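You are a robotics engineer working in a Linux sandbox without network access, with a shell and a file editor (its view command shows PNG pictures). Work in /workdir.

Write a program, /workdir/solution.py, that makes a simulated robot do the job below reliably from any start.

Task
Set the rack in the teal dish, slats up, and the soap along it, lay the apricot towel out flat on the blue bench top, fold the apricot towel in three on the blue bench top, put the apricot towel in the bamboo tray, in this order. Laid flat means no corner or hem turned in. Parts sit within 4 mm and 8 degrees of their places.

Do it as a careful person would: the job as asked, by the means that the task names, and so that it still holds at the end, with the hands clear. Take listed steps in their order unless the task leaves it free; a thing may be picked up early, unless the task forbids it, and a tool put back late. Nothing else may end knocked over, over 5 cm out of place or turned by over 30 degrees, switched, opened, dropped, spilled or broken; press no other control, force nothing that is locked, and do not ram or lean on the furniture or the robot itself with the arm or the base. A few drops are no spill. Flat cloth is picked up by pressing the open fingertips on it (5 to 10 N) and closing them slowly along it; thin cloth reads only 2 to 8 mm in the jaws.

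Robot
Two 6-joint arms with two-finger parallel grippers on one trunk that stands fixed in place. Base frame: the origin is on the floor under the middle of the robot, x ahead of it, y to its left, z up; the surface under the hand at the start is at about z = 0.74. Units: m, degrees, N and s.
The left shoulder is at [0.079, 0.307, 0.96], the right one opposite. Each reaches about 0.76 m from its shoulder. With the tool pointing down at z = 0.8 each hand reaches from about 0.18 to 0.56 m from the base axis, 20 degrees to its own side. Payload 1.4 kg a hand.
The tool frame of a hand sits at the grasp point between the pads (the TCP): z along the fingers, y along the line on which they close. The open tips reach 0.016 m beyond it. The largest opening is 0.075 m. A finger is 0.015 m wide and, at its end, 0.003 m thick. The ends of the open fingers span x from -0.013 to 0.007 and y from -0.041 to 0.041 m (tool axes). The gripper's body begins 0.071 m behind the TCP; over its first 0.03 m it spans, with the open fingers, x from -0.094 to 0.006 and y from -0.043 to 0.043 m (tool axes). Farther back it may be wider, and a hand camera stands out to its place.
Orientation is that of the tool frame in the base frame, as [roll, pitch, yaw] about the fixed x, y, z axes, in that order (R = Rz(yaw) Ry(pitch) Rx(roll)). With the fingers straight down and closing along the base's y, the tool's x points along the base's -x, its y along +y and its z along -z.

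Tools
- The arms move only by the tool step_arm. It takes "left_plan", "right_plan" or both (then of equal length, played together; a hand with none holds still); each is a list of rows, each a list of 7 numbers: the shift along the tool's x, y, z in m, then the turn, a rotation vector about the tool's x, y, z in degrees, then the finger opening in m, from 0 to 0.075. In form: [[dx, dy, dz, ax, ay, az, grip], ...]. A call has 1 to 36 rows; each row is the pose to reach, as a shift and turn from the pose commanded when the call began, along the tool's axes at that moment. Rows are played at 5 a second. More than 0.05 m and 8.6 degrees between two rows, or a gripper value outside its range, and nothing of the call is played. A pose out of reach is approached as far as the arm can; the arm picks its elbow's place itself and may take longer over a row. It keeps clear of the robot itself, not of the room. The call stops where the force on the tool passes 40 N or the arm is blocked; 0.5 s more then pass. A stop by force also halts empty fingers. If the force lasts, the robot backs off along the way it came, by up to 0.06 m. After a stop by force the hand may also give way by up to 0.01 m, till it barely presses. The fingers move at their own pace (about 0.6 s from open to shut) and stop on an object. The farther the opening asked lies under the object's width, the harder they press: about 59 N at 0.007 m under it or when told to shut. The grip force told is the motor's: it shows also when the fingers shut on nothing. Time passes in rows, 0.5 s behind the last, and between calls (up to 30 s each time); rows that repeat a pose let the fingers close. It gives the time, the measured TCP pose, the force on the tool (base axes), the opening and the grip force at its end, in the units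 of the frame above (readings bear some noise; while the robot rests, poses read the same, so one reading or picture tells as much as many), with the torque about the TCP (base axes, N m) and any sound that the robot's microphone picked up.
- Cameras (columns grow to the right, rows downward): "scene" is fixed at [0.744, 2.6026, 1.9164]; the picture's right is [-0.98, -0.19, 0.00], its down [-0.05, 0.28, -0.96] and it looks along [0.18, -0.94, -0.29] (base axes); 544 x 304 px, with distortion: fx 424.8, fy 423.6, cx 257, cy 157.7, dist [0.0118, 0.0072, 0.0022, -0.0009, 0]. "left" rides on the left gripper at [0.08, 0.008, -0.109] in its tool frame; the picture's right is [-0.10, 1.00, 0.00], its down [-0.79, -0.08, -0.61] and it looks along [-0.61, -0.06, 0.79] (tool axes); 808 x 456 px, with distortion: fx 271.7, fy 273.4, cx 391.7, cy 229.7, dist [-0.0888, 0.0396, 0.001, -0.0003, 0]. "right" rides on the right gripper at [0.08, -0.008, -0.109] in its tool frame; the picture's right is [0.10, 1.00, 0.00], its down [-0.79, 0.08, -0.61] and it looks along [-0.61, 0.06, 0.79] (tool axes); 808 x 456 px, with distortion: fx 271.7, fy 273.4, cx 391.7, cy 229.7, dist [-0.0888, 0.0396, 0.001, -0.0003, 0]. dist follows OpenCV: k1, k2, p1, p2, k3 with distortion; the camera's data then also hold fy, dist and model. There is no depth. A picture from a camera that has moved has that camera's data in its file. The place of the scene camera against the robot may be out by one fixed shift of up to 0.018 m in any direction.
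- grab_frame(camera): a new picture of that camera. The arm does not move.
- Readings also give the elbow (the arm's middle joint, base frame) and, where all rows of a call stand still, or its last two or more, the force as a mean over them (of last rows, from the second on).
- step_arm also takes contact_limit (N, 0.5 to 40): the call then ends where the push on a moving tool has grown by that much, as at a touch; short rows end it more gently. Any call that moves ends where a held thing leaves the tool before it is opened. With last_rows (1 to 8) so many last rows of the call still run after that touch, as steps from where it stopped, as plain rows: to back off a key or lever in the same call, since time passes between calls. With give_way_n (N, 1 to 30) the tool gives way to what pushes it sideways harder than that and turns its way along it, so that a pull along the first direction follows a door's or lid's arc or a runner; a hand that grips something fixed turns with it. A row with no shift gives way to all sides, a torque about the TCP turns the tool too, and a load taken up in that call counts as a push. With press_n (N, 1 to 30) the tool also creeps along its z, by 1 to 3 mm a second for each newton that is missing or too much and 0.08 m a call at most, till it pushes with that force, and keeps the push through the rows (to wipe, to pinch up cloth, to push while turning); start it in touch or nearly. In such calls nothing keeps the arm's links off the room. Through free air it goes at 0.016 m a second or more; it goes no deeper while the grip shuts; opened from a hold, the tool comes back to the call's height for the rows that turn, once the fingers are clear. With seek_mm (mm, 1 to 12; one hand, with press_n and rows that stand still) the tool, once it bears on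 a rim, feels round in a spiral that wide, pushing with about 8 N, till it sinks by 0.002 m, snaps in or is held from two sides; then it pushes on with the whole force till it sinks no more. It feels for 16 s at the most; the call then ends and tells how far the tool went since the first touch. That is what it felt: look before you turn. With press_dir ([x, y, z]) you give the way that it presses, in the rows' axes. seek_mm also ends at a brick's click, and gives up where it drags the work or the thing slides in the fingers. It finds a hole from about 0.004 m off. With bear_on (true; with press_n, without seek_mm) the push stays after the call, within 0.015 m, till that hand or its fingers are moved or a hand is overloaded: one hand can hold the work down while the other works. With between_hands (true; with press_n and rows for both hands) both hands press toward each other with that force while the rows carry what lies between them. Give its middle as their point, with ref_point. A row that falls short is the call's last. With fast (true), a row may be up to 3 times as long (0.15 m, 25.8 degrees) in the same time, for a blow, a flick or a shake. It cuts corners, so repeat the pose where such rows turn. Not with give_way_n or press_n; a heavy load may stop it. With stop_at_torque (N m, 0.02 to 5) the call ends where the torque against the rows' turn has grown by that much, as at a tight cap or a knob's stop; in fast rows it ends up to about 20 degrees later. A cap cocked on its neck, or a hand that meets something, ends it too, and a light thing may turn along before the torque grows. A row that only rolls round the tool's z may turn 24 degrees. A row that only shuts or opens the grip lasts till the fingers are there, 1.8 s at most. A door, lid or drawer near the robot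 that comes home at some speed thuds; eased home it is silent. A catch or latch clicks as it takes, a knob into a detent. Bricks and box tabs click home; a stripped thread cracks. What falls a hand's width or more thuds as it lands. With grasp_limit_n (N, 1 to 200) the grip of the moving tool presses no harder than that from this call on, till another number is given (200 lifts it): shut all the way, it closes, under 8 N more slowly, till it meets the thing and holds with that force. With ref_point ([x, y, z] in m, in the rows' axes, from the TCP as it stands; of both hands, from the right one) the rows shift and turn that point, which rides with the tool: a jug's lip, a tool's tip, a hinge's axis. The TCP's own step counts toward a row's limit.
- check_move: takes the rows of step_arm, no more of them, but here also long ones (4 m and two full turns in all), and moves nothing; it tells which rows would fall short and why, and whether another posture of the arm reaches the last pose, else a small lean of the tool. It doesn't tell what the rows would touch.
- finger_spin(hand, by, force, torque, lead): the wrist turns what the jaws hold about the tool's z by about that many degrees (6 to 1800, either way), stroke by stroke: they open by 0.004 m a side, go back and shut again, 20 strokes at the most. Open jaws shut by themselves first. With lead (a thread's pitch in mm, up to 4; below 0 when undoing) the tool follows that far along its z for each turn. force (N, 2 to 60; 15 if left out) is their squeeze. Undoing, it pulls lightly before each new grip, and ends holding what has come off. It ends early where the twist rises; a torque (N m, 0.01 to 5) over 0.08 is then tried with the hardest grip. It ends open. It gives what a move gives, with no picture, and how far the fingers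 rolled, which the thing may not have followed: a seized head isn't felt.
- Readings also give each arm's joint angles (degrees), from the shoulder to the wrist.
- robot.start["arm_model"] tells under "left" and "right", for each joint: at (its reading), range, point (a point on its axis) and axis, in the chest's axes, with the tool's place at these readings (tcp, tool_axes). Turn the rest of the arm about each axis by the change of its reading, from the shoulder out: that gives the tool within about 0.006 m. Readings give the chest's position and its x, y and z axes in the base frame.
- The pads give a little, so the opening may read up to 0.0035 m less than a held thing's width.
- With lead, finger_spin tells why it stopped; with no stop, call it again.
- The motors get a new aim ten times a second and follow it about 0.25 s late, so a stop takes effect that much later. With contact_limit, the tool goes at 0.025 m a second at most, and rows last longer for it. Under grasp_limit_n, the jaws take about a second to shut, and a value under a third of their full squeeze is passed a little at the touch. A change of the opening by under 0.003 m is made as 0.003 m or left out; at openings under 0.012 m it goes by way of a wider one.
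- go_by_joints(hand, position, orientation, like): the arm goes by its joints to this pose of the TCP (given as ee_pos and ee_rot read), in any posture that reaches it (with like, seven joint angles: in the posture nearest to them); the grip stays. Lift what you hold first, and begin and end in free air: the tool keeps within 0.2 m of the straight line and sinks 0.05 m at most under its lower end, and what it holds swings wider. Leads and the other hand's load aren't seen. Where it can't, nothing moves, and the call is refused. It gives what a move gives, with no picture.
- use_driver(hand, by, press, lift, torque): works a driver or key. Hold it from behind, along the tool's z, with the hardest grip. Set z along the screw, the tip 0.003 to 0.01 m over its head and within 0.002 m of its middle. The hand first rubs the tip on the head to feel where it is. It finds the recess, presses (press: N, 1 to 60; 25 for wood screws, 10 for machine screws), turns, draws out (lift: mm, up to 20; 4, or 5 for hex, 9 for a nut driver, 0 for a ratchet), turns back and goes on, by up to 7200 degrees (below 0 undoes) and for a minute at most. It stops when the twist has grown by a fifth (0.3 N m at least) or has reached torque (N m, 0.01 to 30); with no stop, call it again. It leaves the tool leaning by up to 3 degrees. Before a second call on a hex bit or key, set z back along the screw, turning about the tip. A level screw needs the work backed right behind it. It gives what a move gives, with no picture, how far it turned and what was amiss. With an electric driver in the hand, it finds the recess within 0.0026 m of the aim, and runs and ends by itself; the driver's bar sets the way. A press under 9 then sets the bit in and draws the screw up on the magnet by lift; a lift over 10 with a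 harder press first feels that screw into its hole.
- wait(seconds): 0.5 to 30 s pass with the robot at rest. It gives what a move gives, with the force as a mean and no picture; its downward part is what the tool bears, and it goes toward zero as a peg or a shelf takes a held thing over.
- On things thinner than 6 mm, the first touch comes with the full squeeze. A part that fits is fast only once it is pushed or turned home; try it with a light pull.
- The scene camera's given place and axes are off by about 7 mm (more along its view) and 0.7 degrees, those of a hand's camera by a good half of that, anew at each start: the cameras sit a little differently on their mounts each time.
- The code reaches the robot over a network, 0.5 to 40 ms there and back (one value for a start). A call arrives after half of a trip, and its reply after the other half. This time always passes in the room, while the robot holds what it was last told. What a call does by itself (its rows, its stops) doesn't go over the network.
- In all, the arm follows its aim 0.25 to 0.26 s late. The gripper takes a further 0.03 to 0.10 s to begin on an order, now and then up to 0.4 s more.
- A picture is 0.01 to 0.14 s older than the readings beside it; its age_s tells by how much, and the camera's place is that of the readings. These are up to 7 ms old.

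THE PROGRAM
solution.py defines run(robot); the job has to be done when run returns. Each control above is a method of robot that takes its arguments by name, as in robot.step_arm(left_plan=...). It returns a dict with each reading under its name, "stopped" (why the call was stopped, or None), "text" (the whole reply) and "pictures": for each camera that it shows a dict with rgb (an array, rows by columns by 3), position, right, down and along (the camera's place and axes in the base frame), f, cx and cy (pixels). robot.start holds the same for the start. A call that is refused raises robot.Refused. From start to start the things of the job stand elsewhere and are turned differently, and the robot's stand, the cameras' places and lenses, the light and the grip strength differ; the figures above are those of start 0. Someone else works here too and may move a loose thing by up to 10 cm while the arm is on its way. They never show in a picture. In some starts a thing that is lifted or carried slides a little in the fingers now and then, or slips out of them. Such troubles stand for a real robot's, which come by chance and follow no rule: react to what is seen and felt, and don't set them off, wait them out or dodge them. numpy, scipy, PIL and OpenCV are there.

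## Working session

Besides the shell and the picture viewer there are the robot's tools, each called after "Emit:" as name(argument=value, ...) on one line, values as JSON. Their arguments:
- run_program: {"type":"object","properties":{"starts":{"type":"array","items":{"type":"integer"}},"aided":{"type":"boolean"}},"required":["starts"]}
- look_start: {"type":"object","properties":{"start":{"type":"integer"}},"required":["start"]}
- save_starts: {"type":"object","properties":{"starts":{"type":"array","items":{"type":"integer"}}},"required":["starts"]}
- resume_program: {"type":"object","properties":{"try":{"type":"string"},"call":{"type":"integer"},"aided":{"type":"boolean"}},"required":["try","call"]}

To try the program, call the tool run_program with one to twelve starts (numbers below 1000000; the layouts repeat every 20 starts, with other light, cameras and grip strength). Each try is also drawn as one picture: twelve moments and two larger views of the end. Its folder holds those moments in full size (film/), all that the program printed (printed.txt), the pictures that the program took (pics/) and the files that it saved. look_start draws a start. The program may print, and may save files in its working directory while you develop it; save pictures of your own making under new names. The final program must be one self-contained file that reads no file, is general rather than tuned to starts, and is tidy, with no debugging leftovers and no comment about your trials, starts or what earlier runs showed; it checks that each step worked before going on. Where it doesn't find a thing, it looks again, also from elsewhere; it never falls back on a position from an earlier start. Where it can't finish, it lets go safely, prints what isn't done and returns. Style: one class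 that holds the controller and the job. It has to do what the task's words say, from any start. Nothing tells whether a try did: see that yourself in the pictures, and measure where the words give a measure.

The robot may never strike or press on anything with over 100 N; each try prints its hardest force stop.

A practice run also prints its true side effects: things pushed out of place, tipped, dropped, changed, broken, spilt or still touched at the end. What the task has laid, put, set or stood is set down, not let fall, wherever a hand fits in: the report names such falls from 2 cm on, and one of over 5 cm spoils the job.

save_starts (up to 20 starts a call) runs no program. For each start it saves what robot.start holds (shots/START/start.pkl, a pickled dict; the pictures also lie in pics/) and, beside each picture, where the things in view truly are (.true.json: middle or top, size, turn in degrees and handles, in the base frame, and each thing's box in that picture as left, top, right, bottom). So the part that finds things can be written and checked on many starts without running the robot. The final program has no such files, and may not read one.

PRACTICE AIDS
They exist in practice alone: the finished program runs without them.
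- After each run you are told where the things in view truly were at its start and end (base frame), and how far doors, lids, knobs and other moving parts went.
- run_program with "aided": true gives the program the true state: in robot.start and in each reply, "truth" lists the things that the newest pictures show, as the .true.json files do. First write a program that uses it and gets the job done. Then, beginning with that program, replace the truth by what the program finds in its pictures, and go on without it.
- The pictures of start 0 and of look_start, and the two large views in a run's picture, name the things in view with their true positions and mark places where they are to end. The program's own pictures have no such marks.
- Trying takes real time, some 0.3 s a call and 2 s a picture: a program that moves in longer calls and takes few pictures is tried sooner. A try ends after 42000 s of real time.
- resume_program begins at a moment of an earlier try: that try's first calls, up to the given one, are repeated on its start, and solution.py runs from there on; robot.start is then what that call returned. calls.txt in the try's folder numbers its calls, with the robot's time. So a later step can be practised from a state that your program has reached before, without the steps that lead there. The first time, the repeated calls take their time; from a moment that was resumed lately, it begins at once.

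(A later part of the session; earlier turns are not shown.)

```bash
cd /workdir/dev; cat part3_parts.py; cat part8_job.py part9_tail.py
```

```text
    # ------------------------------------------------------------------ finding things

    def survey(self):
        """Look over the bench from several postures, so that both arms are modelled."""
        for x, y, z, yaw in ((0.32, 0.22, 0.99, -10), (0.42, 0.27, 0.97, -75), (0.36, 0.16, 0.92, 20)):
            self.follow({hand: [(np.array([x, 0.04 + y * SIDE[hand], z]), facing(yaw * SIDE[hand]), OPEN)]
                         for hand in HANDS}, hold=1)
            if "bench" not in self.found:
                self.place_bench([self.take_view(hand) for hand in HANDS])
            for hand in HANDS:
                self.look(hand)

    def park(self, hands):
        """Take hands up and out of the way."""
        hands = [hand for hand in hands if np.linalg.norm(self.pose(hand)[0] - self.rest_pose(hand)[0]) > 0.03]
        if hands:
            self.rise(hands, 0.12)
            self.follow({hand: [(*self.rest_pose(hand), None)] for hand in hands})

    def lookouts(self, first):
        """Pictures of the bench from one place after another, beginning with the given hand."""
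        for x, y, z, yaw, tilt in ((0.33, 0.13, 0.95, -10, 0), (0.42, 0.3, 0.98, -60, 10), (0.3, 0.3, 0.99, 15, 5),
                                   (0.5, 0.1, 0.98, -25, 25), (0.26, 0.05, 0.93, -30, 0), (0.55, 0.35, 0.98, 10, 25)):
            for hand in (first, OTHER[first]):
                self.park([OTHER[hand]])
                self.rise([hand], 0.12)
                self.move(hand, np.array([x, y * SIDE[hand], z]), facing(yaw * SIDE[hand], tilt), hold=1)
                yield self.look(hand)

    def find(self, name, hand):
        """Look from place to place until a thing that stands on the bench is seen."""
        if not any(name in view.seen for view in self.lookouts(hand)):
            raise RuntimeError(f"the {name} is not to be seen")

    # ------------------------------------------------------------------ rack and soap

    def place_of(self, name):
        """Where a part belongs."""
        place, axes = self.thing("dish")
        return at(place + axes @ self.rack_offset * (0.5 if name == "soap" else 0.0), SEAT[name]), axes

    @staticmethod
    def grasp_pose(pose, flip, tilt, above=0.0):
        """TCP pose for taking a part by its long sides."""
        axes = facing(heading(pose[1][:, 0]) + flip, tilt)
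        return pose[0] + [0, 0, GRASP_HEIGHT + above] - axes @ TIP, axes

    def plan_carry(self, source, target, hands=HANDS):
        """The hand, the flips at both ends and the tilt that best reach both poses, or None."""
        options = []
        for hand in hands:
            for tilt in (0, 8, -8, 16, 24, 32):
                ends = [max((min(self.slack(hand, *self.grasp_pose(pose, flip, tilt, above)) for above in (0.0, 0.06)), flip)
                            for flip in (0, 180)) for pose in (source, target)]
                room = min(ends[0][0], ends[1][0])
                if room > 3:
                    options.append((min(room, 18) - 0.3 * abs(tilt), hand, ends[0][1], ends[1][1], tilt))
        return max(options)[1:] if options else None

    def distance(self, name, points):
        """How far points lie outside a thing, seen from above."""
        place, axes = self.thing(name)
        beyond = np.abs((points - place) @ axes)[..., :2] - np.array(SIZE[name][:2]) / 2
        return np.linalg.norm(np.maximum(beyond, 0), axis=-1) + np.minimum(beyond.max(-1), 0)

    def room_for_part(self, spot, source):
        """Whether a part that comes from source can be set down at a spot."""
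        return self.distance("bench", spot) < -0.06 and all(
            self.distance(name, spot) > 0.07 or np.linalg.norm(self.thing(name)[0] - source) < 0.01 for name in self.on_bench)

    def halfway(self, source, target):
        """A free spot on the bench from which a part can be carried on, where no single carry does it."""
        near = self.thing("bench")[0][0] - SIZE["bench"][0] / 2
        spots = [(at((x, y), 0.0), rot(2, yaw)) for x in np.arange(near + 0.07, 0.62, 0.03)
                 for y in self.thing("bench")[0][1] + np.arange(-0.2, 0.16, 0.03) for yaw in (0, 45, 90, 135)]
        for spot in sorted(spots, key=lambda spot: np.linalg.norm(spot[0] - [0.4, 0.0, TOP])):
            if self.room_for_part(spot[0], source[0]) and self.plan_carry(source, spot) and self.plan_carry(spot, target):
                return spot
        raise RuntimeError("a part is out of reach")

    def part_seen(self, view, name):
        """A part's pose in the picture: on the bench, or in or on the dish."""
        if name in view.seen:
            return self.thing(name)
        beside = view.mask["bench"] | view.mask["dish"] | (view.mask["wood"] & (name == "soap"))
        match = self.track(view, name, self.place_of(name), [12, 12, 4, 8, 8, 8], beside, margin=24)
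        if match is None or match.agreeing < 0.75 * len(match.rays):
            match = self.search(view, name, SEAT[name], beside) or match
        if match is None or self.distance("dish", match.pose[0]) > 0.02:
            match = self.search(view, name)
        if match is None or match.doubt[:2].max() > 2.5:
            return None
        return match.pose

    def pick(self, name, source, target):
        """Take a part up. Returns (hand, the part's pose in the tool frame), or None with empty hands."""
        opening = SIZE[name][1] + 0.016
        for _ in range(6):
            plan = self.plan_carry(source, target) or self.plan_carry(source, self.halfway(source, target))
            hand, flip, _, tilt = plan
            hover = self.grasp_pose(source, flip, tilt, 0.035)
            self.park([OTHER[hand]])
            if np.linalg.norm(self.pose(hand)[0] - hover[0]) > 0.02 or np.linalg.norm(turn_of(hover[1] @ self.pose(hand)[1].T)) > 12:
                self.rise([hand], 0.08)
                self.move(hand, hover[0] + [0, 0, 0.04], hover[1], opening)
            self.move(hand, *hover, opening, pace=0.025, hold=1)
            seen = self.part_seen(self.look(hand), name)
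            if seen is None:
                return None
            twist = wrap(heading(seen[1][:, 0]) - heading(source[1][:, 0]), 180)
            near = np.linalg.norm(seen[0] - source[0]) < 0.008 and abs(twist) < 8
            source = seen[0], rot(2, heading(source[1][:, 0]) + twist)
            if near:
                break
        else:
            return None
        grasp = self.grasp_pose(source, flip, tilt)
        self.settle(hand, *self.grasp_pose(source, flip, tilt, 0.016), 0.002, 3)
        if not self.move(hand, *grasp, pace=0.006, contact_limit=8):
            self.settle(hand, *grasp, 0.0008, 4)
        if abs(self.pose(hand)[0][2] - grasp[0][2]) < 0.003:
            self.set_grip([hand], 0.0, 6, grasp_limit_n=25)
            place, axes = self.pose(hand)
            inside = axes.T @ (source[0] + [0, 0, 0.012] - place) * [1, 0, 1] - axes.T @ [0, 0, 0.012]
            if self.holds(hand, name):
                self.on_bench.discard(name)
                self.move(hand, place + [0, 0, TOP + CARRY_HEIGHT - source[0][2]], axes)
                return hand, (inside, grasp[1].T @ source[1])
        self.set_grip([hand], OPEN, 3)
        self.rise([hand], 0.08)
        return None

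    def holds(self, hand, name):
        return -0.007 < self.width(hand) - SIZE[name][1] < 0.006

    def held_pose(self, view, name, held):
        """A held part's pose in the tool frame, corrected by the picture."""
        place, axes = view.tool
        beside = view.mask["bench"] | view.mask["dish"] | (view.mask["wood"] & (name == "soap"))
        match = self.track(view, name, (place + axes @ held[0], axes @ held[1]), [10, 2, 3, 1.5, 6, 2], beside, margin=30)
        return held if match is None else (axes.T @ (match.pose[0] - place), axes.T @ match.pose[1])

    def carry_pose(self, hand, held, target, above):
        """TCP pose that has the held part level, that high over the target."""
        poses = []
        for flip in (0, 180):
            axes = target[1] @ rot(2, flip) @ held[1].T
            poses.append((target[0] + [0, 0, above] - axes @ held[0], axes))
        return max(poses, key=lambda pose: self.slack(hand, *pose))

    def put(self, hand, name, held, spot=None):
        """Carry the held part to its place, or to a spot on the bench, and set it down."""
        clear, low = (0.018 if name == "rack" else 0.01), 0.0015
        above, trims, checks = clear, 0, 0
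        for _ in range(14):
            target = spot or self.place_of(name)
            far = np.linalg.norm((self.tip(hand) - target[0])[:2]) > 0.018
            if far:
                above = clear
            goal = self.carry_pose(hand, held, target, TOP + CARRY_HEIGHT - target[0][2] if far else above)
            if self.slack(hand, *goal) < 0 and not spot:
                spot = self.halfway_in_hand(hand, held)
                continue
            if far:
                self.rise([hand], CARRY_HEIGHT + GRASP_HEIGHT)
                self.move(hand, *goal, pace=0.025, hold=1)
            else:
                self.settle(hand, *goal, *((0.0015, 2) if above == clear else (0.0008, 4)))
            if not self.holds(hand, name):
                break
            view = self.look(hand)
            held = self.held_pose(view, name, held)
            if not spot and "dish" not in view.seen and checks < 2:
                self.rise([hand], 0.1 + 0.03 * checks)
                self.look(hand)
                above, checks = clear, checks + 1
                continue
            target = spot or self.place_of(name)
            off = self.carry_pose(hand, held, target, above)[0] - self.pose(hand)[0]
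            if far or np.linalg.norm(off) > (0.004 if above == clear else 0.006):
                above = clear
            elif above == clear:
                self.settle(hand, *self.carry_pose(hand, held, target, clear - 0.003), 0.001, 4)
                self.settle(hand, *self.carry_pose(hand, held, target, 0.005), 0.0012, 2)
                if self.pose(hand)[0][2] < self.carry_pose(hand, held, target, 0.009)[0][2]:
                    above = low
            elif np.hypot(*off[:2]) < 0.0012 + 0.0003 * trims:
                break
            else:
                trims += 1
        else:
            self.lower_part(hand)
        self.set_grip([hand], SIZE[name][1] + 0.01, 3)
        place = self.pose(hand)[0]
        self.follow({hand: [(place + [0, 0, 0.02], None, None), (place + [0, 0, 0.045], None, OPEN)]}, pace=0.012, hold=2)

    def lower_part(self, hand):
        """Go straight down with a held part till it touches."""
        for height, limit in ((CARRY_HEIGHT, 20), (0.0, 6), (0.0, 6)):
            drop = self.tip(hand)[2] - TOP - GRASP_HEIGHT - height
            if drop > 0.002:
                self.move(hand, self.pose(hand)[0] - [0, 0, drop], contact_limit=limit)

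    def halfway_in_hand(self, hand, held):
        """A free spot on the bench that the hand reaches with the part as it holds it."""
        place, axes = self.pose(hand)
        spots = [(at(place + rot(2, a)[:, 0] * r, 0.0), rot(2, heading((axes @ held[1])[:, 0])))
                 for r in (0.0, 0.04, 0.08, 0.12, 0.16) for a in range(0, 360, 30)]
        for spot in spots:
            if self.room_for_part(spot[0], place) and self.slack(hand, *self.carry_pose(hand, held, spot, 0.02)) > 3:
                return spot
        raise RuntimeError("no free spot for a part")

    def sits(self, name, pose, within, turned):
        """Whether a part with that pose lies level in its place: in the middle of the dish, the soap also of the rack."""
        place, axes = self.thing("dish")
        off, twist = (pose[0] - at(place, SEAT[name])) @ axes, wrap(heading(pose[1][:, 0]) - heading(axes[:, 0]), 180)
        aside = max(np.hypot(*off[:2]), np.hypot(*(off - self.rack_offset * (name == "soap"))[:2]))
        return abs(off[2]) < 0.0045 and pose[1][2, 2] > np.cos(np.radians(6.5)) and aside < within and abs(twist) < turned

    def seat(self, name, source):
        """Bring a part from a pose, if that is known, to its place and check it there; again if it isn't well within the limits."""
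        hand = "right" if name == "rack" else "left"
        for attempt in range(8):
            if "dish" not in self.found:
                self.find("dish", hand)
            if source is None:
                source = next(filter(None, (self.part_seen(view, name) for view in self.lookouts(hand))), None)
            if source is None:
                raise RuntimeError(f"the {name} is not to be seen")
            taken = self.pick(name, source, self.place_of(name))
            if taken:
                hand, held = taken
                direct = self.slack(hand, *self.carry_pose(hand, held, self.place_of(name), 0.02)) > 0
                self.put(hand, name, held, None if direct else self.halfway(source, self.place_of(name)))
            view = self.look(hand)
            source = self.part_seen(view, name) if taken else None
            if source is not None and "dish" in view.seen and self.sits(name, source, SEATED[name] + 0.0002 * attempt, 4.5):
                if name == "rack":
                    place, axes = self.place_of(name)
                    self.rack_offset = axes.T @ (source[0] - place) * [1, 1, 0]
                return
        raise RuntimeError(f"the {name} would not sit in its place")

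    def check_parts(self):
        """Look whether the soap is still in its place; if not, seat it again, after the rack if that is out as well."""
        for above in (0.05, 0.065, 0.04):
            place = self.place_of("soap")
            hand, flip, _, tilt = self.plan_carry(place, place) or ("left", 0, 0, 24)
            self.make_room(OTHER[hand])
            self.rise([hand], 0.09)
            self.move(hand, *self.grasp_pose(place, flip, tilt, above), OPEN, hold=1)
            view = self.look(hand)
            soap = self.part_seen(view, "soap")
            if soap is not None and self.sits("soap", soap, 0.0036, 7):
                return
        if soap is None or self.distance("dish", soap[0]) > 0.02:
            rack = self.part_seen(view, "rack")
            if rack is None or not self.sits("rack", rack, 0.0036, 7):
                self.seat("rack", rack)
        self.seat("soap", soap)

    # ------------------------------------------------------------------ the job

    def towel_job(self):
        """Lay the towel out, fold it and put it in the tray; from the start again if it comes apart."""
        if "tray" not in self.found:
            self.find("tray", "left")
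        for _ in range(6):
            self.steps_done = 2
            towel = self.spread_out()
            self.steps_done = 3
            self.check_parts()
            towel = self.fold(towel)
            if towel:
                self.steps_done = 4
                if self.put_in_tray(towel):
                    self.steps_done = 5
                    return
        raise RuntimeError("the towel kept coming apart")

    def let_go_safely(self):
        """Set down whatever the hands hold."""
        if all(self.hold.values()):
            self.hand_over("left")
        for hand in HANDS:
            if self.hold[hand]:
                self.set_down(hand)
            elif self.grip[hand] == 0.0:
                self.lower_part(hand)
                self.set_grip([hand], OPEN, 3)

    def run(self):
        try:
            self.survey()
            for name in ("rack", "soap"):
                self.seat(name, self.thing(name) if name in self.found else None)
                self.steps_done += 1
            self.towel_job()
            self.check_parts()
        except (RuntimeError, self.robot.Refused) as trouble:
            print(f"Stopped: {trouble}. Not done: {', '.join(STEPS[self.steps_done:] or STEPS[1:2])}.")
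            self.let_go_safely()
        self.park(HANDS)


def run(robot):
    BenchJob(robot).run()
```

```bash
cd /workdir/dev; cat /tmp/b4.py; cat /tmp/b3.py; cat /tmp/full.py; cat g_common.py; cat build.sh
```

```text
from relook import *
import os,time,inspect,core,textwrap
from multiprocessing import Pool
src=inspect.getsource(BenchJob.place_bench).replace("        self.found.add","        b=self.state.copy(); self.S={g[:2]:sum(score(v,g) for v in views) for g in guesses}; self.state=b\n        self.found.add")
ns=dict(vars(core)); exec(textwrap.dedent(src),ns); BenchJob.place_bench=ns['place_bench']
def one(d):
    P={h:pickle.load(open(glob.glob(d+f'/p00{n}_*')[0],'rb')) for n,h in ((2,'left'),(3,'right'))}
    class F:
        def grab_frame(s,camera): return {'pictures':{camera:P[camera]['pic']}}
    J=BenchJob.__new__(BenchJob); J.__dict__.update(P['left']['job']); J.robot=F()
    if len(J.state)<SLOTS: J.state=np.r_[J.state,0,0,0]; J.covariance=block_diag(J.covariance,np.diag([300.,300,90])**2); J.on_bench.add('basket')
    J.place_bench([J.take_view(h) for h in HANDS]); [J.look(h) for h in HANDS]
    T=pickle.load(open(sorted(glob.glob(d+'/p0*'))[5],'rb'))['truth']['blue bench top']; t=np.array(T.get('top',T.get('centre'))[:2])*1e3
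    b=max(J.S,key=J.S.get); o=max((s,g) for g,s in J.S.items() if np.linalg.norm(np.array(g)-t)>135)
    return '%s %s fit %s %.0f/%.0f'%(os.path.basename(d)[-4:],(b-t).round().astype(int),(J.state[30:32]-t).round().astype(int),J.S[b],o[0])
if __name__=='__main__':
    D=[d for d in sorted(glob.glob('/workdir/runs/03[57]*')+glob.glob('/workdir/runs/02[01]*')+glob.glob('/workdir/runs/019*')) if glob.glob(d+'/p002_*')]
    print('\n'.join(Pool(2).map(one,D)))
from relook import *
rows=[]
for r in ('035_start202','037_start312'):
  row=[]
  for n in (2,3):
    d=pickle.load(open(glob.glob(f'/workdir/runs/{r}/p{n:03d}_*.pkl')[0],'rb')); J=BenchJob.__new__(BenchJob); J.__dict__.update(d['job']); J.robot=Fake(); J.robot.d=d
    v=J.take_view(d['cam']); im=v.picture['rgb'].copy(); rays=v.bench; im[v.mask['gripper'],1]=160
    for p in J.project(v,v.place+(rays*v.scale+v.shift)@v.axes.T): cv2.circle(im,tuple(p.round().astype(int).tolist()),2,(255,0,0),-1)
    row.append(im[::-1,::-1])
  rows.append(np.hstack(row))
cv2.imwrite('/tmp/z.png',cv2.resize(np.vstack(rows),None,fx=.8,fy=.8)[...,::-1])
def run(robot):
    J = begin(robot); J.LIMIT=560
    for name in ('fold','put_in_tray','check_parts','seat'):
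        def wrap_(f,name):
            def g(*a):
                r=f(*a); log('  ##',name.upper(),J.robot.n,round(J.robot.time),bool(r),J.true_off('rack','dish'),'|',J.true_off('soap','dish')); return r
            return g
        setattr(Dev,name,wrap_(getattr(Dev,name),name))
    try: J.run()
    except Exception: print(traceback.format_exc()[-600:])
    print('steps',J.steps_done); done(J)
    if START%20 in (3,6) and J.steps_done==5:
      try:
        q=np.array([10.,62.,5.,60.,90.,0.]); p,R=J.forward('right',q)
        r=J.robot.go_by_joints(hand='right',position=p.tolist(),like=np.insert(q,2,0.).tolist(),orientation=Rotation.from_matrix(R).as_euler('xyz',degrees=True).tolist())
        J.reading.update(r); log('ELBOW',p,r['right_joint angles']); J.park(HANDS); log('ELBOW',J.reading['right_joint angles'])
      except Exception: log('ELBOW',traceback.format_exc()[-400:])
def done(J):
    J.robot.save(); t=J.towel_truth(); print(J.robot.n,'w',J.width('left'),J.width('right'),'sim',J.robot.time,'real', round(time.time() - J.robot.t0))
def grab(J,h,pt,along=None,op=0.05,force=7,pile=.008):
    o=J.pinch_pose(h,at(pt,0),along); log('  pinch pose',h,pt,along,o and (round(heading(o[1][:,1])-90),round(np.degrees(np.arccos(-o[1][2,2])))))
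    if o is None: raise RuntimeError('no pinch pose')
    p,R=o
    J.rise([h],0.09); J.follow({h:[(p+[0,0,.09],R,op),(p+[0,0,.05],R,op)]},hold=1); J.look(h)
    ok=J.pinch(h,p,R,op,force,pile); J.look(h); J.say('pinched %s %.4f'%(ok,J.width(h))); return ok
def prep(J):
    J.survey(); J.park(['left'])
    if 'basket' not in J.found: J.find('basket','right')
    if 'tray' not in J.found: J.find('tray','left')
def near(J,h):
    K=J.corners(); d=np.linalg.norm(K-J.tip(h),axis=1); return 'ABCD'[d.argmin()]+' %.3f'%d.min()
#!/bin/bash
# build.sh [harness main file]  -> ../solution.py ; always writes core.py
cd /workdir/dev
cat part[0-9]*.py > core.py
if [ -n "$1" ]; then cat core.py harness.py $1 > ../solution.py; else cp core.py ../solution.py; fi
python3 -c "import ast;ast.parse(open('/workdir/solution.py').read())"
```

```bash
cd /workdir/dev; cat part4_cloth.py part5_clothsight.py
```

```text
    # ------------------------------------------------------------------ handling cloth

    def obstacle_height(self, point, margin):
        """Height of what stands on the bench within a margin of a point; of the basket and the tray, their rims."""
        gaps = {name: self.distance(name, point) for name in STANDING}
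        return max(STANDING[name] * (gap < margin and (name == "dish" or gap > -margin - 0.005)) for name, gap in gaps.items())

    def can_be(self, hand, place, axes):
        """Whether the arm reaches a TCP pose with its camera clear of the bench and what stands on it."""
        camera = place + axes @ CAMERA_BODY
        return self.slack(hand, place, axes) > 3 and camera[2] - TOP - self.obstacle_height(camera, 0.035) > 0.033

    def pinch_pose(self, hand, tip, along=None):
        """The easiest TCP pose with both fingertips level at a point, closing along a heading if it can."""
        radial, best = heading(tip - SHOULDER[hand]), (np.inf, None)
        for swing in sorted(np.arange(-90, 91, 7.5), key=abs):
            cost = 0.2 * abs(swing) + (0.0 if along is None else abs(wrap(radial + swing + 90 - along, 180)))
            for tilt in np.arange(0, min(43, best[0] - cost), 3):
                axes = facing(radial + swing, tilt)
                place = tip - axes @ TIP
                if all(self.slack(hand, place + [0, 0, up], axes) > 3 for up in (0.0, 0.04)):
                    if self.can_be(hand, place, axes):
                        best = cost + tilt, (place, axes)
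                    break
        return best[1]

    def air_pose(self, hand, tip, least=0.0, roll=0.0, lean=0.0):
        """TCP pose with the fingertips at a point, tilted outward by least or by as much as the reach needs."""
        best, tilt = None, least
        while tilt < 104:
            axes = rot(2, heading(tip - SHOULDER[hand])) @ rot(1, -tilt) @ rot(0, lean) @ rot(2, roll) @ DOWN
            room = self.slack(hand, tip - axes @ TIP, axes, joints=5)
            if best is None or room > best[0]:
                best = room, tip - axes @ TIP, axes
            if room > 10:
                break
            tilt += np.clip((10 - room) / 4, 0.4, 6.0)
        return best[1:]

    @staticmethod
    def attitude(hand, place, axes):
        """The tilt, roll and lean of a TCP pose, as air_pose takes them."""
        local = rot(2, -heading(place + axes @ TIP - SHOULDER[hand])) @ axes @ DOWN
        pitch, lean, roll = Rotation.from_matrix(local).as_euler("YXZ", degrees=True)
        return np.array([-pitch, roll, lean])

    def sweep(self, paths, attitudes, speed=0.15):
        """Lead one or both hands' fingertips along equally many points each, starting and ending gently."""
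        lines = {hand: np.array([self.tip(hand), *path]) for hand, path in paths.items()}
        legs = np.max([np.linalg.norm(np.diff(line, axis=0), axis=1) for line in lines.values()], 0)
        marks = np.r_[0, np.cumsum(legs + 1e-6)]
        changes = {hand: (self.attitude(hand, *self.pose(hand)), np.array(attitudes[hand], float)) for hand in paths}
        count = int(max(marks[-1] / speed * 5, *(np.abs(b - a).max() / 7 for a, b in changes.values()))) + 5
        pace = np.minimum(1.0, np.minimum(np.arange(count) + 0.5, np.arange(count)[::-1] + 0.5) / 5)
        along = np.cumsum(pace) / pace.sum() * marks[-1]
        rows = {}
        for hand, line in lines.items():
            tips = np.stack([np.interp(along, marks, line[:, k]) for k in range(3)], 1)
            start, end = changes[hand]
            rows[hand] = [(*self.air_pose(hand, tip, *(start + (end - start) * part)), self.grip[hand])
                          for tip, part in zip(tips, np.minimum(1.0, along / min(marks[-1], 0.4)))]
        return self.play_rows(rows, yielding=all(self.hold.values()))

    def press(self, hand, openings, force, slide):
        """Press the fingertips down while they go through these openings and slide by a shift along the bench."""
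        axes = self.pose(hand)[1]
        plan = [[float(v) for v in (*(axes.T @ slide * (i + 1) / len(openings)), 0, 0, 0, opening)] for i, opening in enumerate(openings)]
        if self.step(**{hand + "_plan": plan}, press_n=force, press_dir=[float(v) for v in -axes[2]], grasp_limit_n=200):
            self.set_grip([hand], openings[-1])
        self.grip[hand], self.lead[hand] = float(openings[-1]), np.zeros(6)

    def pinch(self, hand, place, axes, opening=0.05, force=7, pile=0.006, slide=0.0):
        """Pinch up cloth that lies up to pile high under a TCP pose, from just above; tells whether it is in the jaws."""
        self.move(hand, place + [0, 0, pile + 0.004], axes, opening, pace=0.015)
        back = axes[:, 2] * [-1, -1, 0]  # a leaning hand gives the other way as it presses
        for attempt in range(3):
            before = self.tip(hand)[2]
            self.press(hand, [opening] * 8, force, back * (0.0 if attempt else 0.01))
            if self.tip(hand)[2] < max(TOP + min(pile, 0.016) + 0.004, before - 0.003 if attempt else 0.0):
                break
        if self.tip(hand)[2] > TOP + pile + 0.006:
            return False
        self.press(hand, [*np.arange(opening - 0.006, 0.0115, -0.006), 0.0], force, 0.02 * back + slide)
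        self.move(hand, self.pose(hand)[0] + [0, 0, 0.035], pace=0.015)
        return self.has_cloth(hand)

    def has_cloth(self, hand):
        return 0.0009 < self.width(hand) < 0.026 and self.grip[hand] == 0.0

    def let_go(self, hands, opening=OPEN):
        """Open hands and draw them up and back out of the cloth; sideways too, where it hung over a hand."""
        self.set_grip(hands, opening, 3)
        paths, attitudes = {}, {}
        for hand in hands:
            place, axes = self.pose(hand)
            aside = np.zeros(3) if self.hold[hand] in ("flat", None) else axes[:, 0] * [0, 0.06, 0]
            clear = self.tip(hand) + aside - 0.025 * axes[:, 2] + [0, 0, 0.025]
            paths[hand], attitudes[hand] = [clear, clear + [-0.03, 0.015 * SIDE[hand], 0.05]], self.attitude(hand, place, axes)
            self.hold[hand] = None
        self.sweep(paths, attitudes, 0.13)

    def take_from_basket(self):
        """Pinch the towel up out of its basket, off its middle so that one corner will hang lowest."""
        hand = "right"
        if "basket" not in self.found:
            self.find("basket", hand)
        self.park([OTHER[hand]])
        for attempt in range(8):
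            place, axes = self.thing("basket")
            ways = sorted((axes @ [i, j, 0] for i in (-1, 1) for j in (-1, 1)),
                          key=lambda way: way[0] - 2 * way[1])
            way = ways[attempt // 2]
            pose = self.pinch_pose(hand, place + 0.035 * way, heading(way) + 90)
            if pose is None:
                continue
            self.rise([hand], 0.1)
            self.follow({hand: [(pose[0] + [0, 0, up], pose[1], 0.052) for up in (0.11, 0.07)]}, hold=1)
            self.look(hand)
            if np.linalg.norm(self.thing("basket")[0] - place) > 0.012:
                continue
            if self.pinch(hand, *pose, 0.052, pile=0.024):
                self.hold[hand] = "anywhere"
                self.on_bench.discard("basket")
                self.sweep({hand: [at(self.tip(hand), 0.08), at(place, 0.2), at(place, 0.47), at(HANG[hand], HANG_HEIGHT)]},
                           {hand: (0, SIDEWAYS[hand], 0)}, 0.16)
                return
            self.set_grip([hand], OPEN)

    def lowest_end(self, view, hung, near):
        """How the lowest end of a towel that hangs from a point shows, taken to lie as far off as the point near.

        Gives the ray to its tip, and the width and middle of its lowest few centimetres.
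        """
        mask = cv2.morphologyEx(view.mask["towel"].astype(np.uint8), cv2.MORPH_OPEN, np.ones((2, 2), np.uint8))
        contours = [c[:, 0] for c in cv2.findContours(mask, cv2.RETR_EXTERNAL, cv2.CHAIN_APPROX_NONE)[0]
                    if cv2.contourArea(c) > 150]
        if not contours:
            return None
        ways = (self.rays(view, np.vstack(contours)) * view.scale + view.shift) @ view.axes.T
        ahead = unit((near - view.place) * [1, 1, 0])
        points = view.place + ways * ((near - view.place) @ ahead / np.maximum(ways @ ahead, 1e-3))[:, None]
        points = points[(np.linalg.norm((points - hung)[:, :2], axis=1) < 0.16) & (np.abs(hung[2] - points[:, 2] - 0.36) < 0.2)]
        if len(points) < 30:
            return None
        tip = points[points[:, 2] < points[:, 2].min() + 0.002].mean(0)
        sideways = np.cross([0, 0, 1], ahead)
        across = (points - tip)[points[:, 2] < tip[2] + 0.04] @ sideways
        across = across[np.abs(across) < 0.07]
        return SimpleNamespace(ray=(view.place, tip), width=np.ptp(across), yaw=heading(tip - view.place),
                               aside=sideways * np.clip((across.min() + across.max()) / 2, -0.02, 0.02))

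    @staticmethod
    def crossing(rays):
        """The point nearest to some rays, each through two points, and how far it is from each."""
        across = [np.eye(3) - np.outer(unit(b - a), unit(b - a)) for a, b in rays]
        point = np.linalg.solve(sum(across), sum(m @ a for m, (a, _) in zip(across, rays)))
        return point, np.array([np.linalg.norm(m @ (point - a)) for m, (a, _) in zip(across, rays)])

    def sight_corner(self, hand):
        """Look at the hanging towel's lowest corner from all sides that the hand reaches: (corner, sightings)."""
        holder = OTHER[hand]
        hung = self.tip(holder)
        radial, corner, sights = heading(hung - SHOULDER[hand]), at(hung, 0.17), []
        self.rise([hand], 0.15)
        for swing in (35, 13, -10, -32, -55):
            yaw = radial + swing * SIDE[hand]
            back, tilt = (0.14, 62) if sights else (0.17, 52)
            middle = at((corner + hung) / 2, np.clip(corner[2] - TOP, 0.09, 0.3) + 0.06)
            if self.move(hand, middle - back * rot(2, yaw)[:, 0], facing(yaw, tilt), OPEN, hold=1):
                break
            sight = self.lowest_end(self.look(hand), hung, corner)
            while not sights and self.has_cloth(holder):
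                drop = min(0.1 if sight is None else sight.ray[1][2] - TOP - 0.18, hung[2] - TOP - 0.42)
                if drop < 0.07:
                    break
                self.sweep({holder: [hung - [0, 0, drop]]}, {holder: self.attitude(holder, *self.pose(holder))}, 0.1)
                hung = self.tip(holder)
                sight = self.lowest_end(self.look(hand), hung, corner)
            if not self.has_cloth(holder):
                return None, []
            if sight:
                sights.append(sight)
                corner = self.crossing([s.ray for s in sights[-3:]])[0] if len(sights) > 1 else sight.ray[1]
                if np.linalg.norm((corner - hung)[:2]) > 0.15:
                    corner = sight.ray[1]
        if len(sights) < 3:
            return None, []
        while True:
            corner, misses = self.crossing([s.ray for s in sights])
            if misses.max() < 0.01 or len(sights) == 3:
                return corner, sorted(sights, key=lambda sight: sight.width)
            del sights[misses.argmax()]

    def take_lowest(self, hand):
        """Take the lowest corner of the towel that hangs from the other hand, as nearly edge on as can be."""
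        corner, sights = self.sight_corner(hand)
        for attempt, sight in enumerate(sights[:3]):
            yaw, hung = sight.yaw, self.tip(OTHER[hand])
            ahead = rot(2, yaw)[:, 0]
            axes = next((a for a in (facing(yaw, tilt) for tilt in (85, 78, 72, 66, 58))
                         if all(self.can_be(hand, corner + [0, 0, 0.015] - back * ahead, a) for back in (0.0, 0.045, 0.09))), None)
            if axes is None or corner[2] < TOP + 0.075:
                continue
            now = self.pose(hand)[0]
            ring = [corner + [0, 0, 0.06] - 0.14 * rot(2, a)[:, 0] for a in np.linspace(heading(corner - now), yaw, 4)[1:]]
            self.follow({hand: [(p, facing(heading(corner - p), 66), OPEN) for p in ring]
                        + [(corner + [0, 0, 0.015] - 0.09 * ahead, axes, OPEN)]}, hold=2)
            fresh = self.lowest_end(self.look(hand), hung, corner)
            if fresh is None or np.linalg.norm(fresh.ray[1] - corner) > 0.08 or fresh.ray[1][2] < TOP + 0.07:
                continue
            goal = fresh.ray[1] + fresh.aside + [0, 0, 0.015] + 0.004 * ahead
            self.note("fresh", fresh.ray[1], round(yaw), round(fresh.width, 3))
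            self.follow({hand: [(goal - 0.06 * ahead, axes, None), (goal, axes, None)]}, pace=0.02, hold=1)
            self.set_grip([hand], 0.0, 4, grasp_limit_n=200)
            if self.has_cloth(hand) and self.width(hand) < (0.008 if attempt else 0.0055):
                self.hold[hand] = "hanging"
                return True
            self.set_grip([hand], OPEN, 2)
            self.move(hand, goal - 0.1 * ahead, axes, pace=0.025)
        return False

    # ------------------------------------------------------------------ seeing the towel on the bench

    def views_of(self, points, back=0.08, height=0.17, tilt=32.0, sideways=False):
        """For each hand a picture of the bench around a point, from behind it or from the hand's side."""
        self.rise(list(points), min(height, 0.1))
        ways = {}
        for hand, point in points.items():
            out = (point - SHOULDER[hand]) * [1, 1, 0]
            tip = at(SHOULDER[hand] + unit(out) * min(np.linalg.norm(out) - back, 0.755), height)
            ways[hand] = [(*self.air_pose(hand, tip, tilt, SIDEWAYS[hand] * sideways), OPEN)]
        self.follow(ways, hold=1)
        return [self.look(hand) for hand in points]

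    def chart(self, views, height=0.003):
        """The bench from above in cells of CELL: where cloth and bare bench show, and the cloth's outlines, largest first."""
        origin = self.thing("bench")[0][:2] - np.array(SIZE["bench"][:2]) / 2
        shape = (np.array(SIZE["bench"][:2]) / CELL).astype(int)
        points = np.c_[origin + np.indices(shape).reshape(2, -1).T * CELL, np.full(shape.prod(), TOP + height)]
        plain = (np.min([self.distance(name, points) for name in STANDING], 0) > 0.015).reshape(shape)
        beside_basket = (self.distance("basket", points) < 0.02).reshape(shape)
        votes, pale_votes = np.zeros((2, *shape))
        orange, whitish = np.zeros((2, *shape), bool)
        for view in views:
            pixels = self.project(view, points).reshape(*shape, 2)
            r, g, b = np.moveaxis(self.sample(view.relative, pixels), 2, 0)
            inside = ((pixels > 2) & (pixels < np.array(view.dark.shape[::-1]) - 3)).all(2)
            towel, bright = (inside & (self.sample(view.mask[name].astype(np.float32), pixels) > 0.5)
                             for name in ("towel", "wood or towel"))
            warm = inside & plain & (r > 1.62 * b) & (r > 1.08 * g) & (g > 1.15 * b) & (r > 0.8)
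            bare = inside & (r < 1.62 * b) & (b > 0.3) & (b > 0.8 * g) & ~towel
            pale = inside & (r > 1.2 * b) & (g > 1.04 * b) & (b > 0.5)
            weight = np.linalg.norm(points - view.place, axis=1).reshape(shape) ** -3
            votes += ((towel | warm) * 1.0 - bare) * weight
            pale_votes += ((towel | warm | pale) * 1.0 - (bare & ~pale)) * weight
            orange |= towel | (bright & plain)
            whitish |= inside & (r > 1.12 * b) & (b > 0.6)
        cloth = cv2.morphologyEx((votes > 0).astype(np.uint8), cv2.MORPH_OPEN, np.ones((2, 2), np.uint8))
        between = cv2.morphologyEx(cloth, cv2.MORPH_CLOSE, cv2.getStructuringElement(cv2.MORPH_ELLIPSE, (21, 21))) > 0
        stripe = (whitish & between) | ((pale_votes > 0) & plain & (cv2.dilate(cloth, np.ones((9, 9), np.uint8)) > 0))
        count, labels = cv2.connectedComponents(cloth | stripe)
        share = np.bincount(labels[orange], minlength=count) / np.bincount(labels.ravel())
        cloth = cv2.morphologyEx(((share > 0.15)[labels] & (labels > 0)).astype(np.uint8), cv2.MORPH_CLOSE, np.ones((3, 3), np.uint8))
        contours = sorted(cv2.findContours(cloth, cv2.RETR_EXTERNAL, cv2.CHAIN_APPROX_NONE)[0], key=cv2.contourArea, reverse=True)
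        return SimpleNamespace(views=views, origin=origin, cloth=cloth, bare=((votes < 0) | beside_basket) & (cloth == 0),
                               outlines=[origin + c[:, 0, ::-1] * CELL for c in contours if cv2.contourArea(c) * CELL ** 2 > 0.0012])

    @staticmethod
    def cells(chart, layer, points):
        """A layer of a chart at points; False off the chart."""
        index = np.round((np.atleast_2d(points)[:, :2] - chart.origin) / CELL).astype(int)
        inside = ((index >= 0) & (index < layer.shape)).all(1)
        return inside & (layer[tuple(np.where(inside, index.T, 0))] > 0)

    def fit_corner(self, chart, point, inward):
        """The square wedge near a point and a heading that best fits the cloth: (misfit, apex, heading)."""
        leg = np.array([[a, b] for a in np.arange(0.014, 0.05, 0.003) for b in (0.002, 0.005, -0.002, -0.005)])
        marks = np.vstack([leg, leg[:, ::-1]])
        shifts = (np.indices((13, 13)).reshape(2, -1).T - 6) * CELL
        fits = []
        for way in inward + np.arange(-20, 21, 4):
            points = point + shifts[:, None] + marks @ rot(2, way - 45)[:2, :2].T
            misfit = (self.cells(chart, chart.cloth, points.reshape(-1, 2)).reshape(len(shifts), -1) != (marks.min(1) > 0)).mean(1)
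            fits += [(misfit.min(), point + shifts[misfit == misfit.min()].mean(0), way)]
        return min(fits, key=lambda fit: fit[0])

    def corners_in(self, chart, bare=0.5):
        """Square corners of the cloth with that share of bare bench round them: (place, heading into the cloth, shorter leg)."""
        found, steps = [], np.arange(0.0, 0.1, 0.005)[:, None]
        for outline in chart.outlines:
            ring = np.vstack([outline, outline[:1]])
            marks = np.r_[0, np.cumsum(np.linalg.norm(np.diff(ring, axis=0), axis=1))]
            line = np.stack([np.interp(np.arange(0, marks[-1], CELL), marks, ring[:, k]) for k in range(2)], 1)
            ahead, behind = np.roll(line, -15, 0) - line, np.roll(line, 15, 0) - line
            sharp = (ahead * behind).sum(1) / (np.linalg.norm(ahead, axis=1) * np.linalg.norm(behind, axis=1) + 1e-9)
            for i in np.flatnonzero((sharp > -0.55) & (sharp >= np.max([np.roll(sharp, k) for k in range(-10, 11)], 0))):
                misfit, apex, inward = self.fit_corner(chart, line[i], heading(unit(ahead[i]) + unit(behind[i])))
                u, v = rot(2, inward - 45)[:2, :2].T
                sides = [[apex + steps * a + aside * b for aside in (0.007, -0.009)] for a, b in ((u, v), (v, u))]
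                clear = min(self.cells(chart, chart.bare, outside[:8]).mean() for _, outside in sides)
                legs = [np.argmin(np.r_[(self.cells(chart, chart.cloth, inside) & ~self.cells(chart, chart.cloth, outside))[3:], False]) + 3
                        for inside, outside in sides]
                if misfit < 0.15 and clear > bare:
                    found.append((at(apex, 0.0), wrap(inward), min(legs) * 0.005))
        return found

    @staticmethod
    def same_corner(corners, known, within):
        """Of some corners, the one that lies and points most like a known one; None if none does."""
        alike = [c for c in corners if np.linalg.norm(c[0] - known[0]) < within and abs(wrap(c[1] - known[1])) < 45]
        return min(alike, key=lambda c: np.linalg.norm(c[0] - known[0]), default=None)

    def edge_near(self, chart, point, outward):
        """Where the cloth ends against the bare bench, on the line through a point; None if that doesn't show."""
        steps, ends = np.arange(-0.06, 0.06, CELL), []
        for aside in np.arange(-0.04, 0.041, 0.005):
            line = point + aside * np.cross([0, 0, 1], outward) + steps[:, None] * outward
            cloth = np.flatnonzero(self.cells(chart, chart.cloth, line))
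            if len(cloth) > 3 and self.cells(chart, chart.bare, line)[cloth[-1]:cloth[-1] + 5].any():
                ends.append(steps[cloth[-1]] + CELL / 2)
        return point + np.median(ends) * outward if len(ends) > 3 else None

    @staticmethod
    def measure(chart):
        """The largest piece of cloth in a chart: its span from left to right and its depth, and how true its corners are."""
        if not chart.outlines:
            return None
        outline = chart.outlines[0].astype(np.float32)
        ahead, across, _ = rot(2, wrap(cv2.minAreaRect(outline)[2], 90)).T
        local = outline @ np.array([ahead, across])[:, :2].T
        corners = {(i, j): at(outline[(local @ [i, j]).argmax()], 0.0) for i in (-1, 1) for j in (-1, 1)}
        low, high = np.percentile(local, [8, 92], axis=0)
        return SimpleNamespace(chart=chart, ahead=ahead, across=across, corners=corners, area=cv2.contourArea(outline),
                               middle=at(np.array([ahead, across]).T @ (low + high) / 2, 0.0),
                               depth=high[0] - low[0], span=high[1] - low[1], extent=np.ptp(local, axis=0),
                               diagonal=min(np.linalg.norm(corners[1, j] - corners[-1, -j]) for j in (-1, 1)))

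    def inspect(self, middle, depth, height=0.003):
        """Measure the towel round a point with both hands' cameras: from behind, and from its sides.

        A far corner that is curled under stands up, and from behind it looks as if it lay flat.
        """
        views = self.views_of({hand: middle + [-0.07, 0.16 * SIDE[hand], 0.0] for hand in HANDS}, 0.14, 0.3, 22)
        self.note("inspect0", self.measure(self.chart(views, height)))
        views += self.views_of({hand: middle + [0.3 * depth, 0.2 * SIDE[hand], 0.0] for hand in HANDS}, 0.0, 0.22, 30, True)
        towel = self.measure(self.chart(views, height))
        self.note("inspect", towel)
        return towel
```

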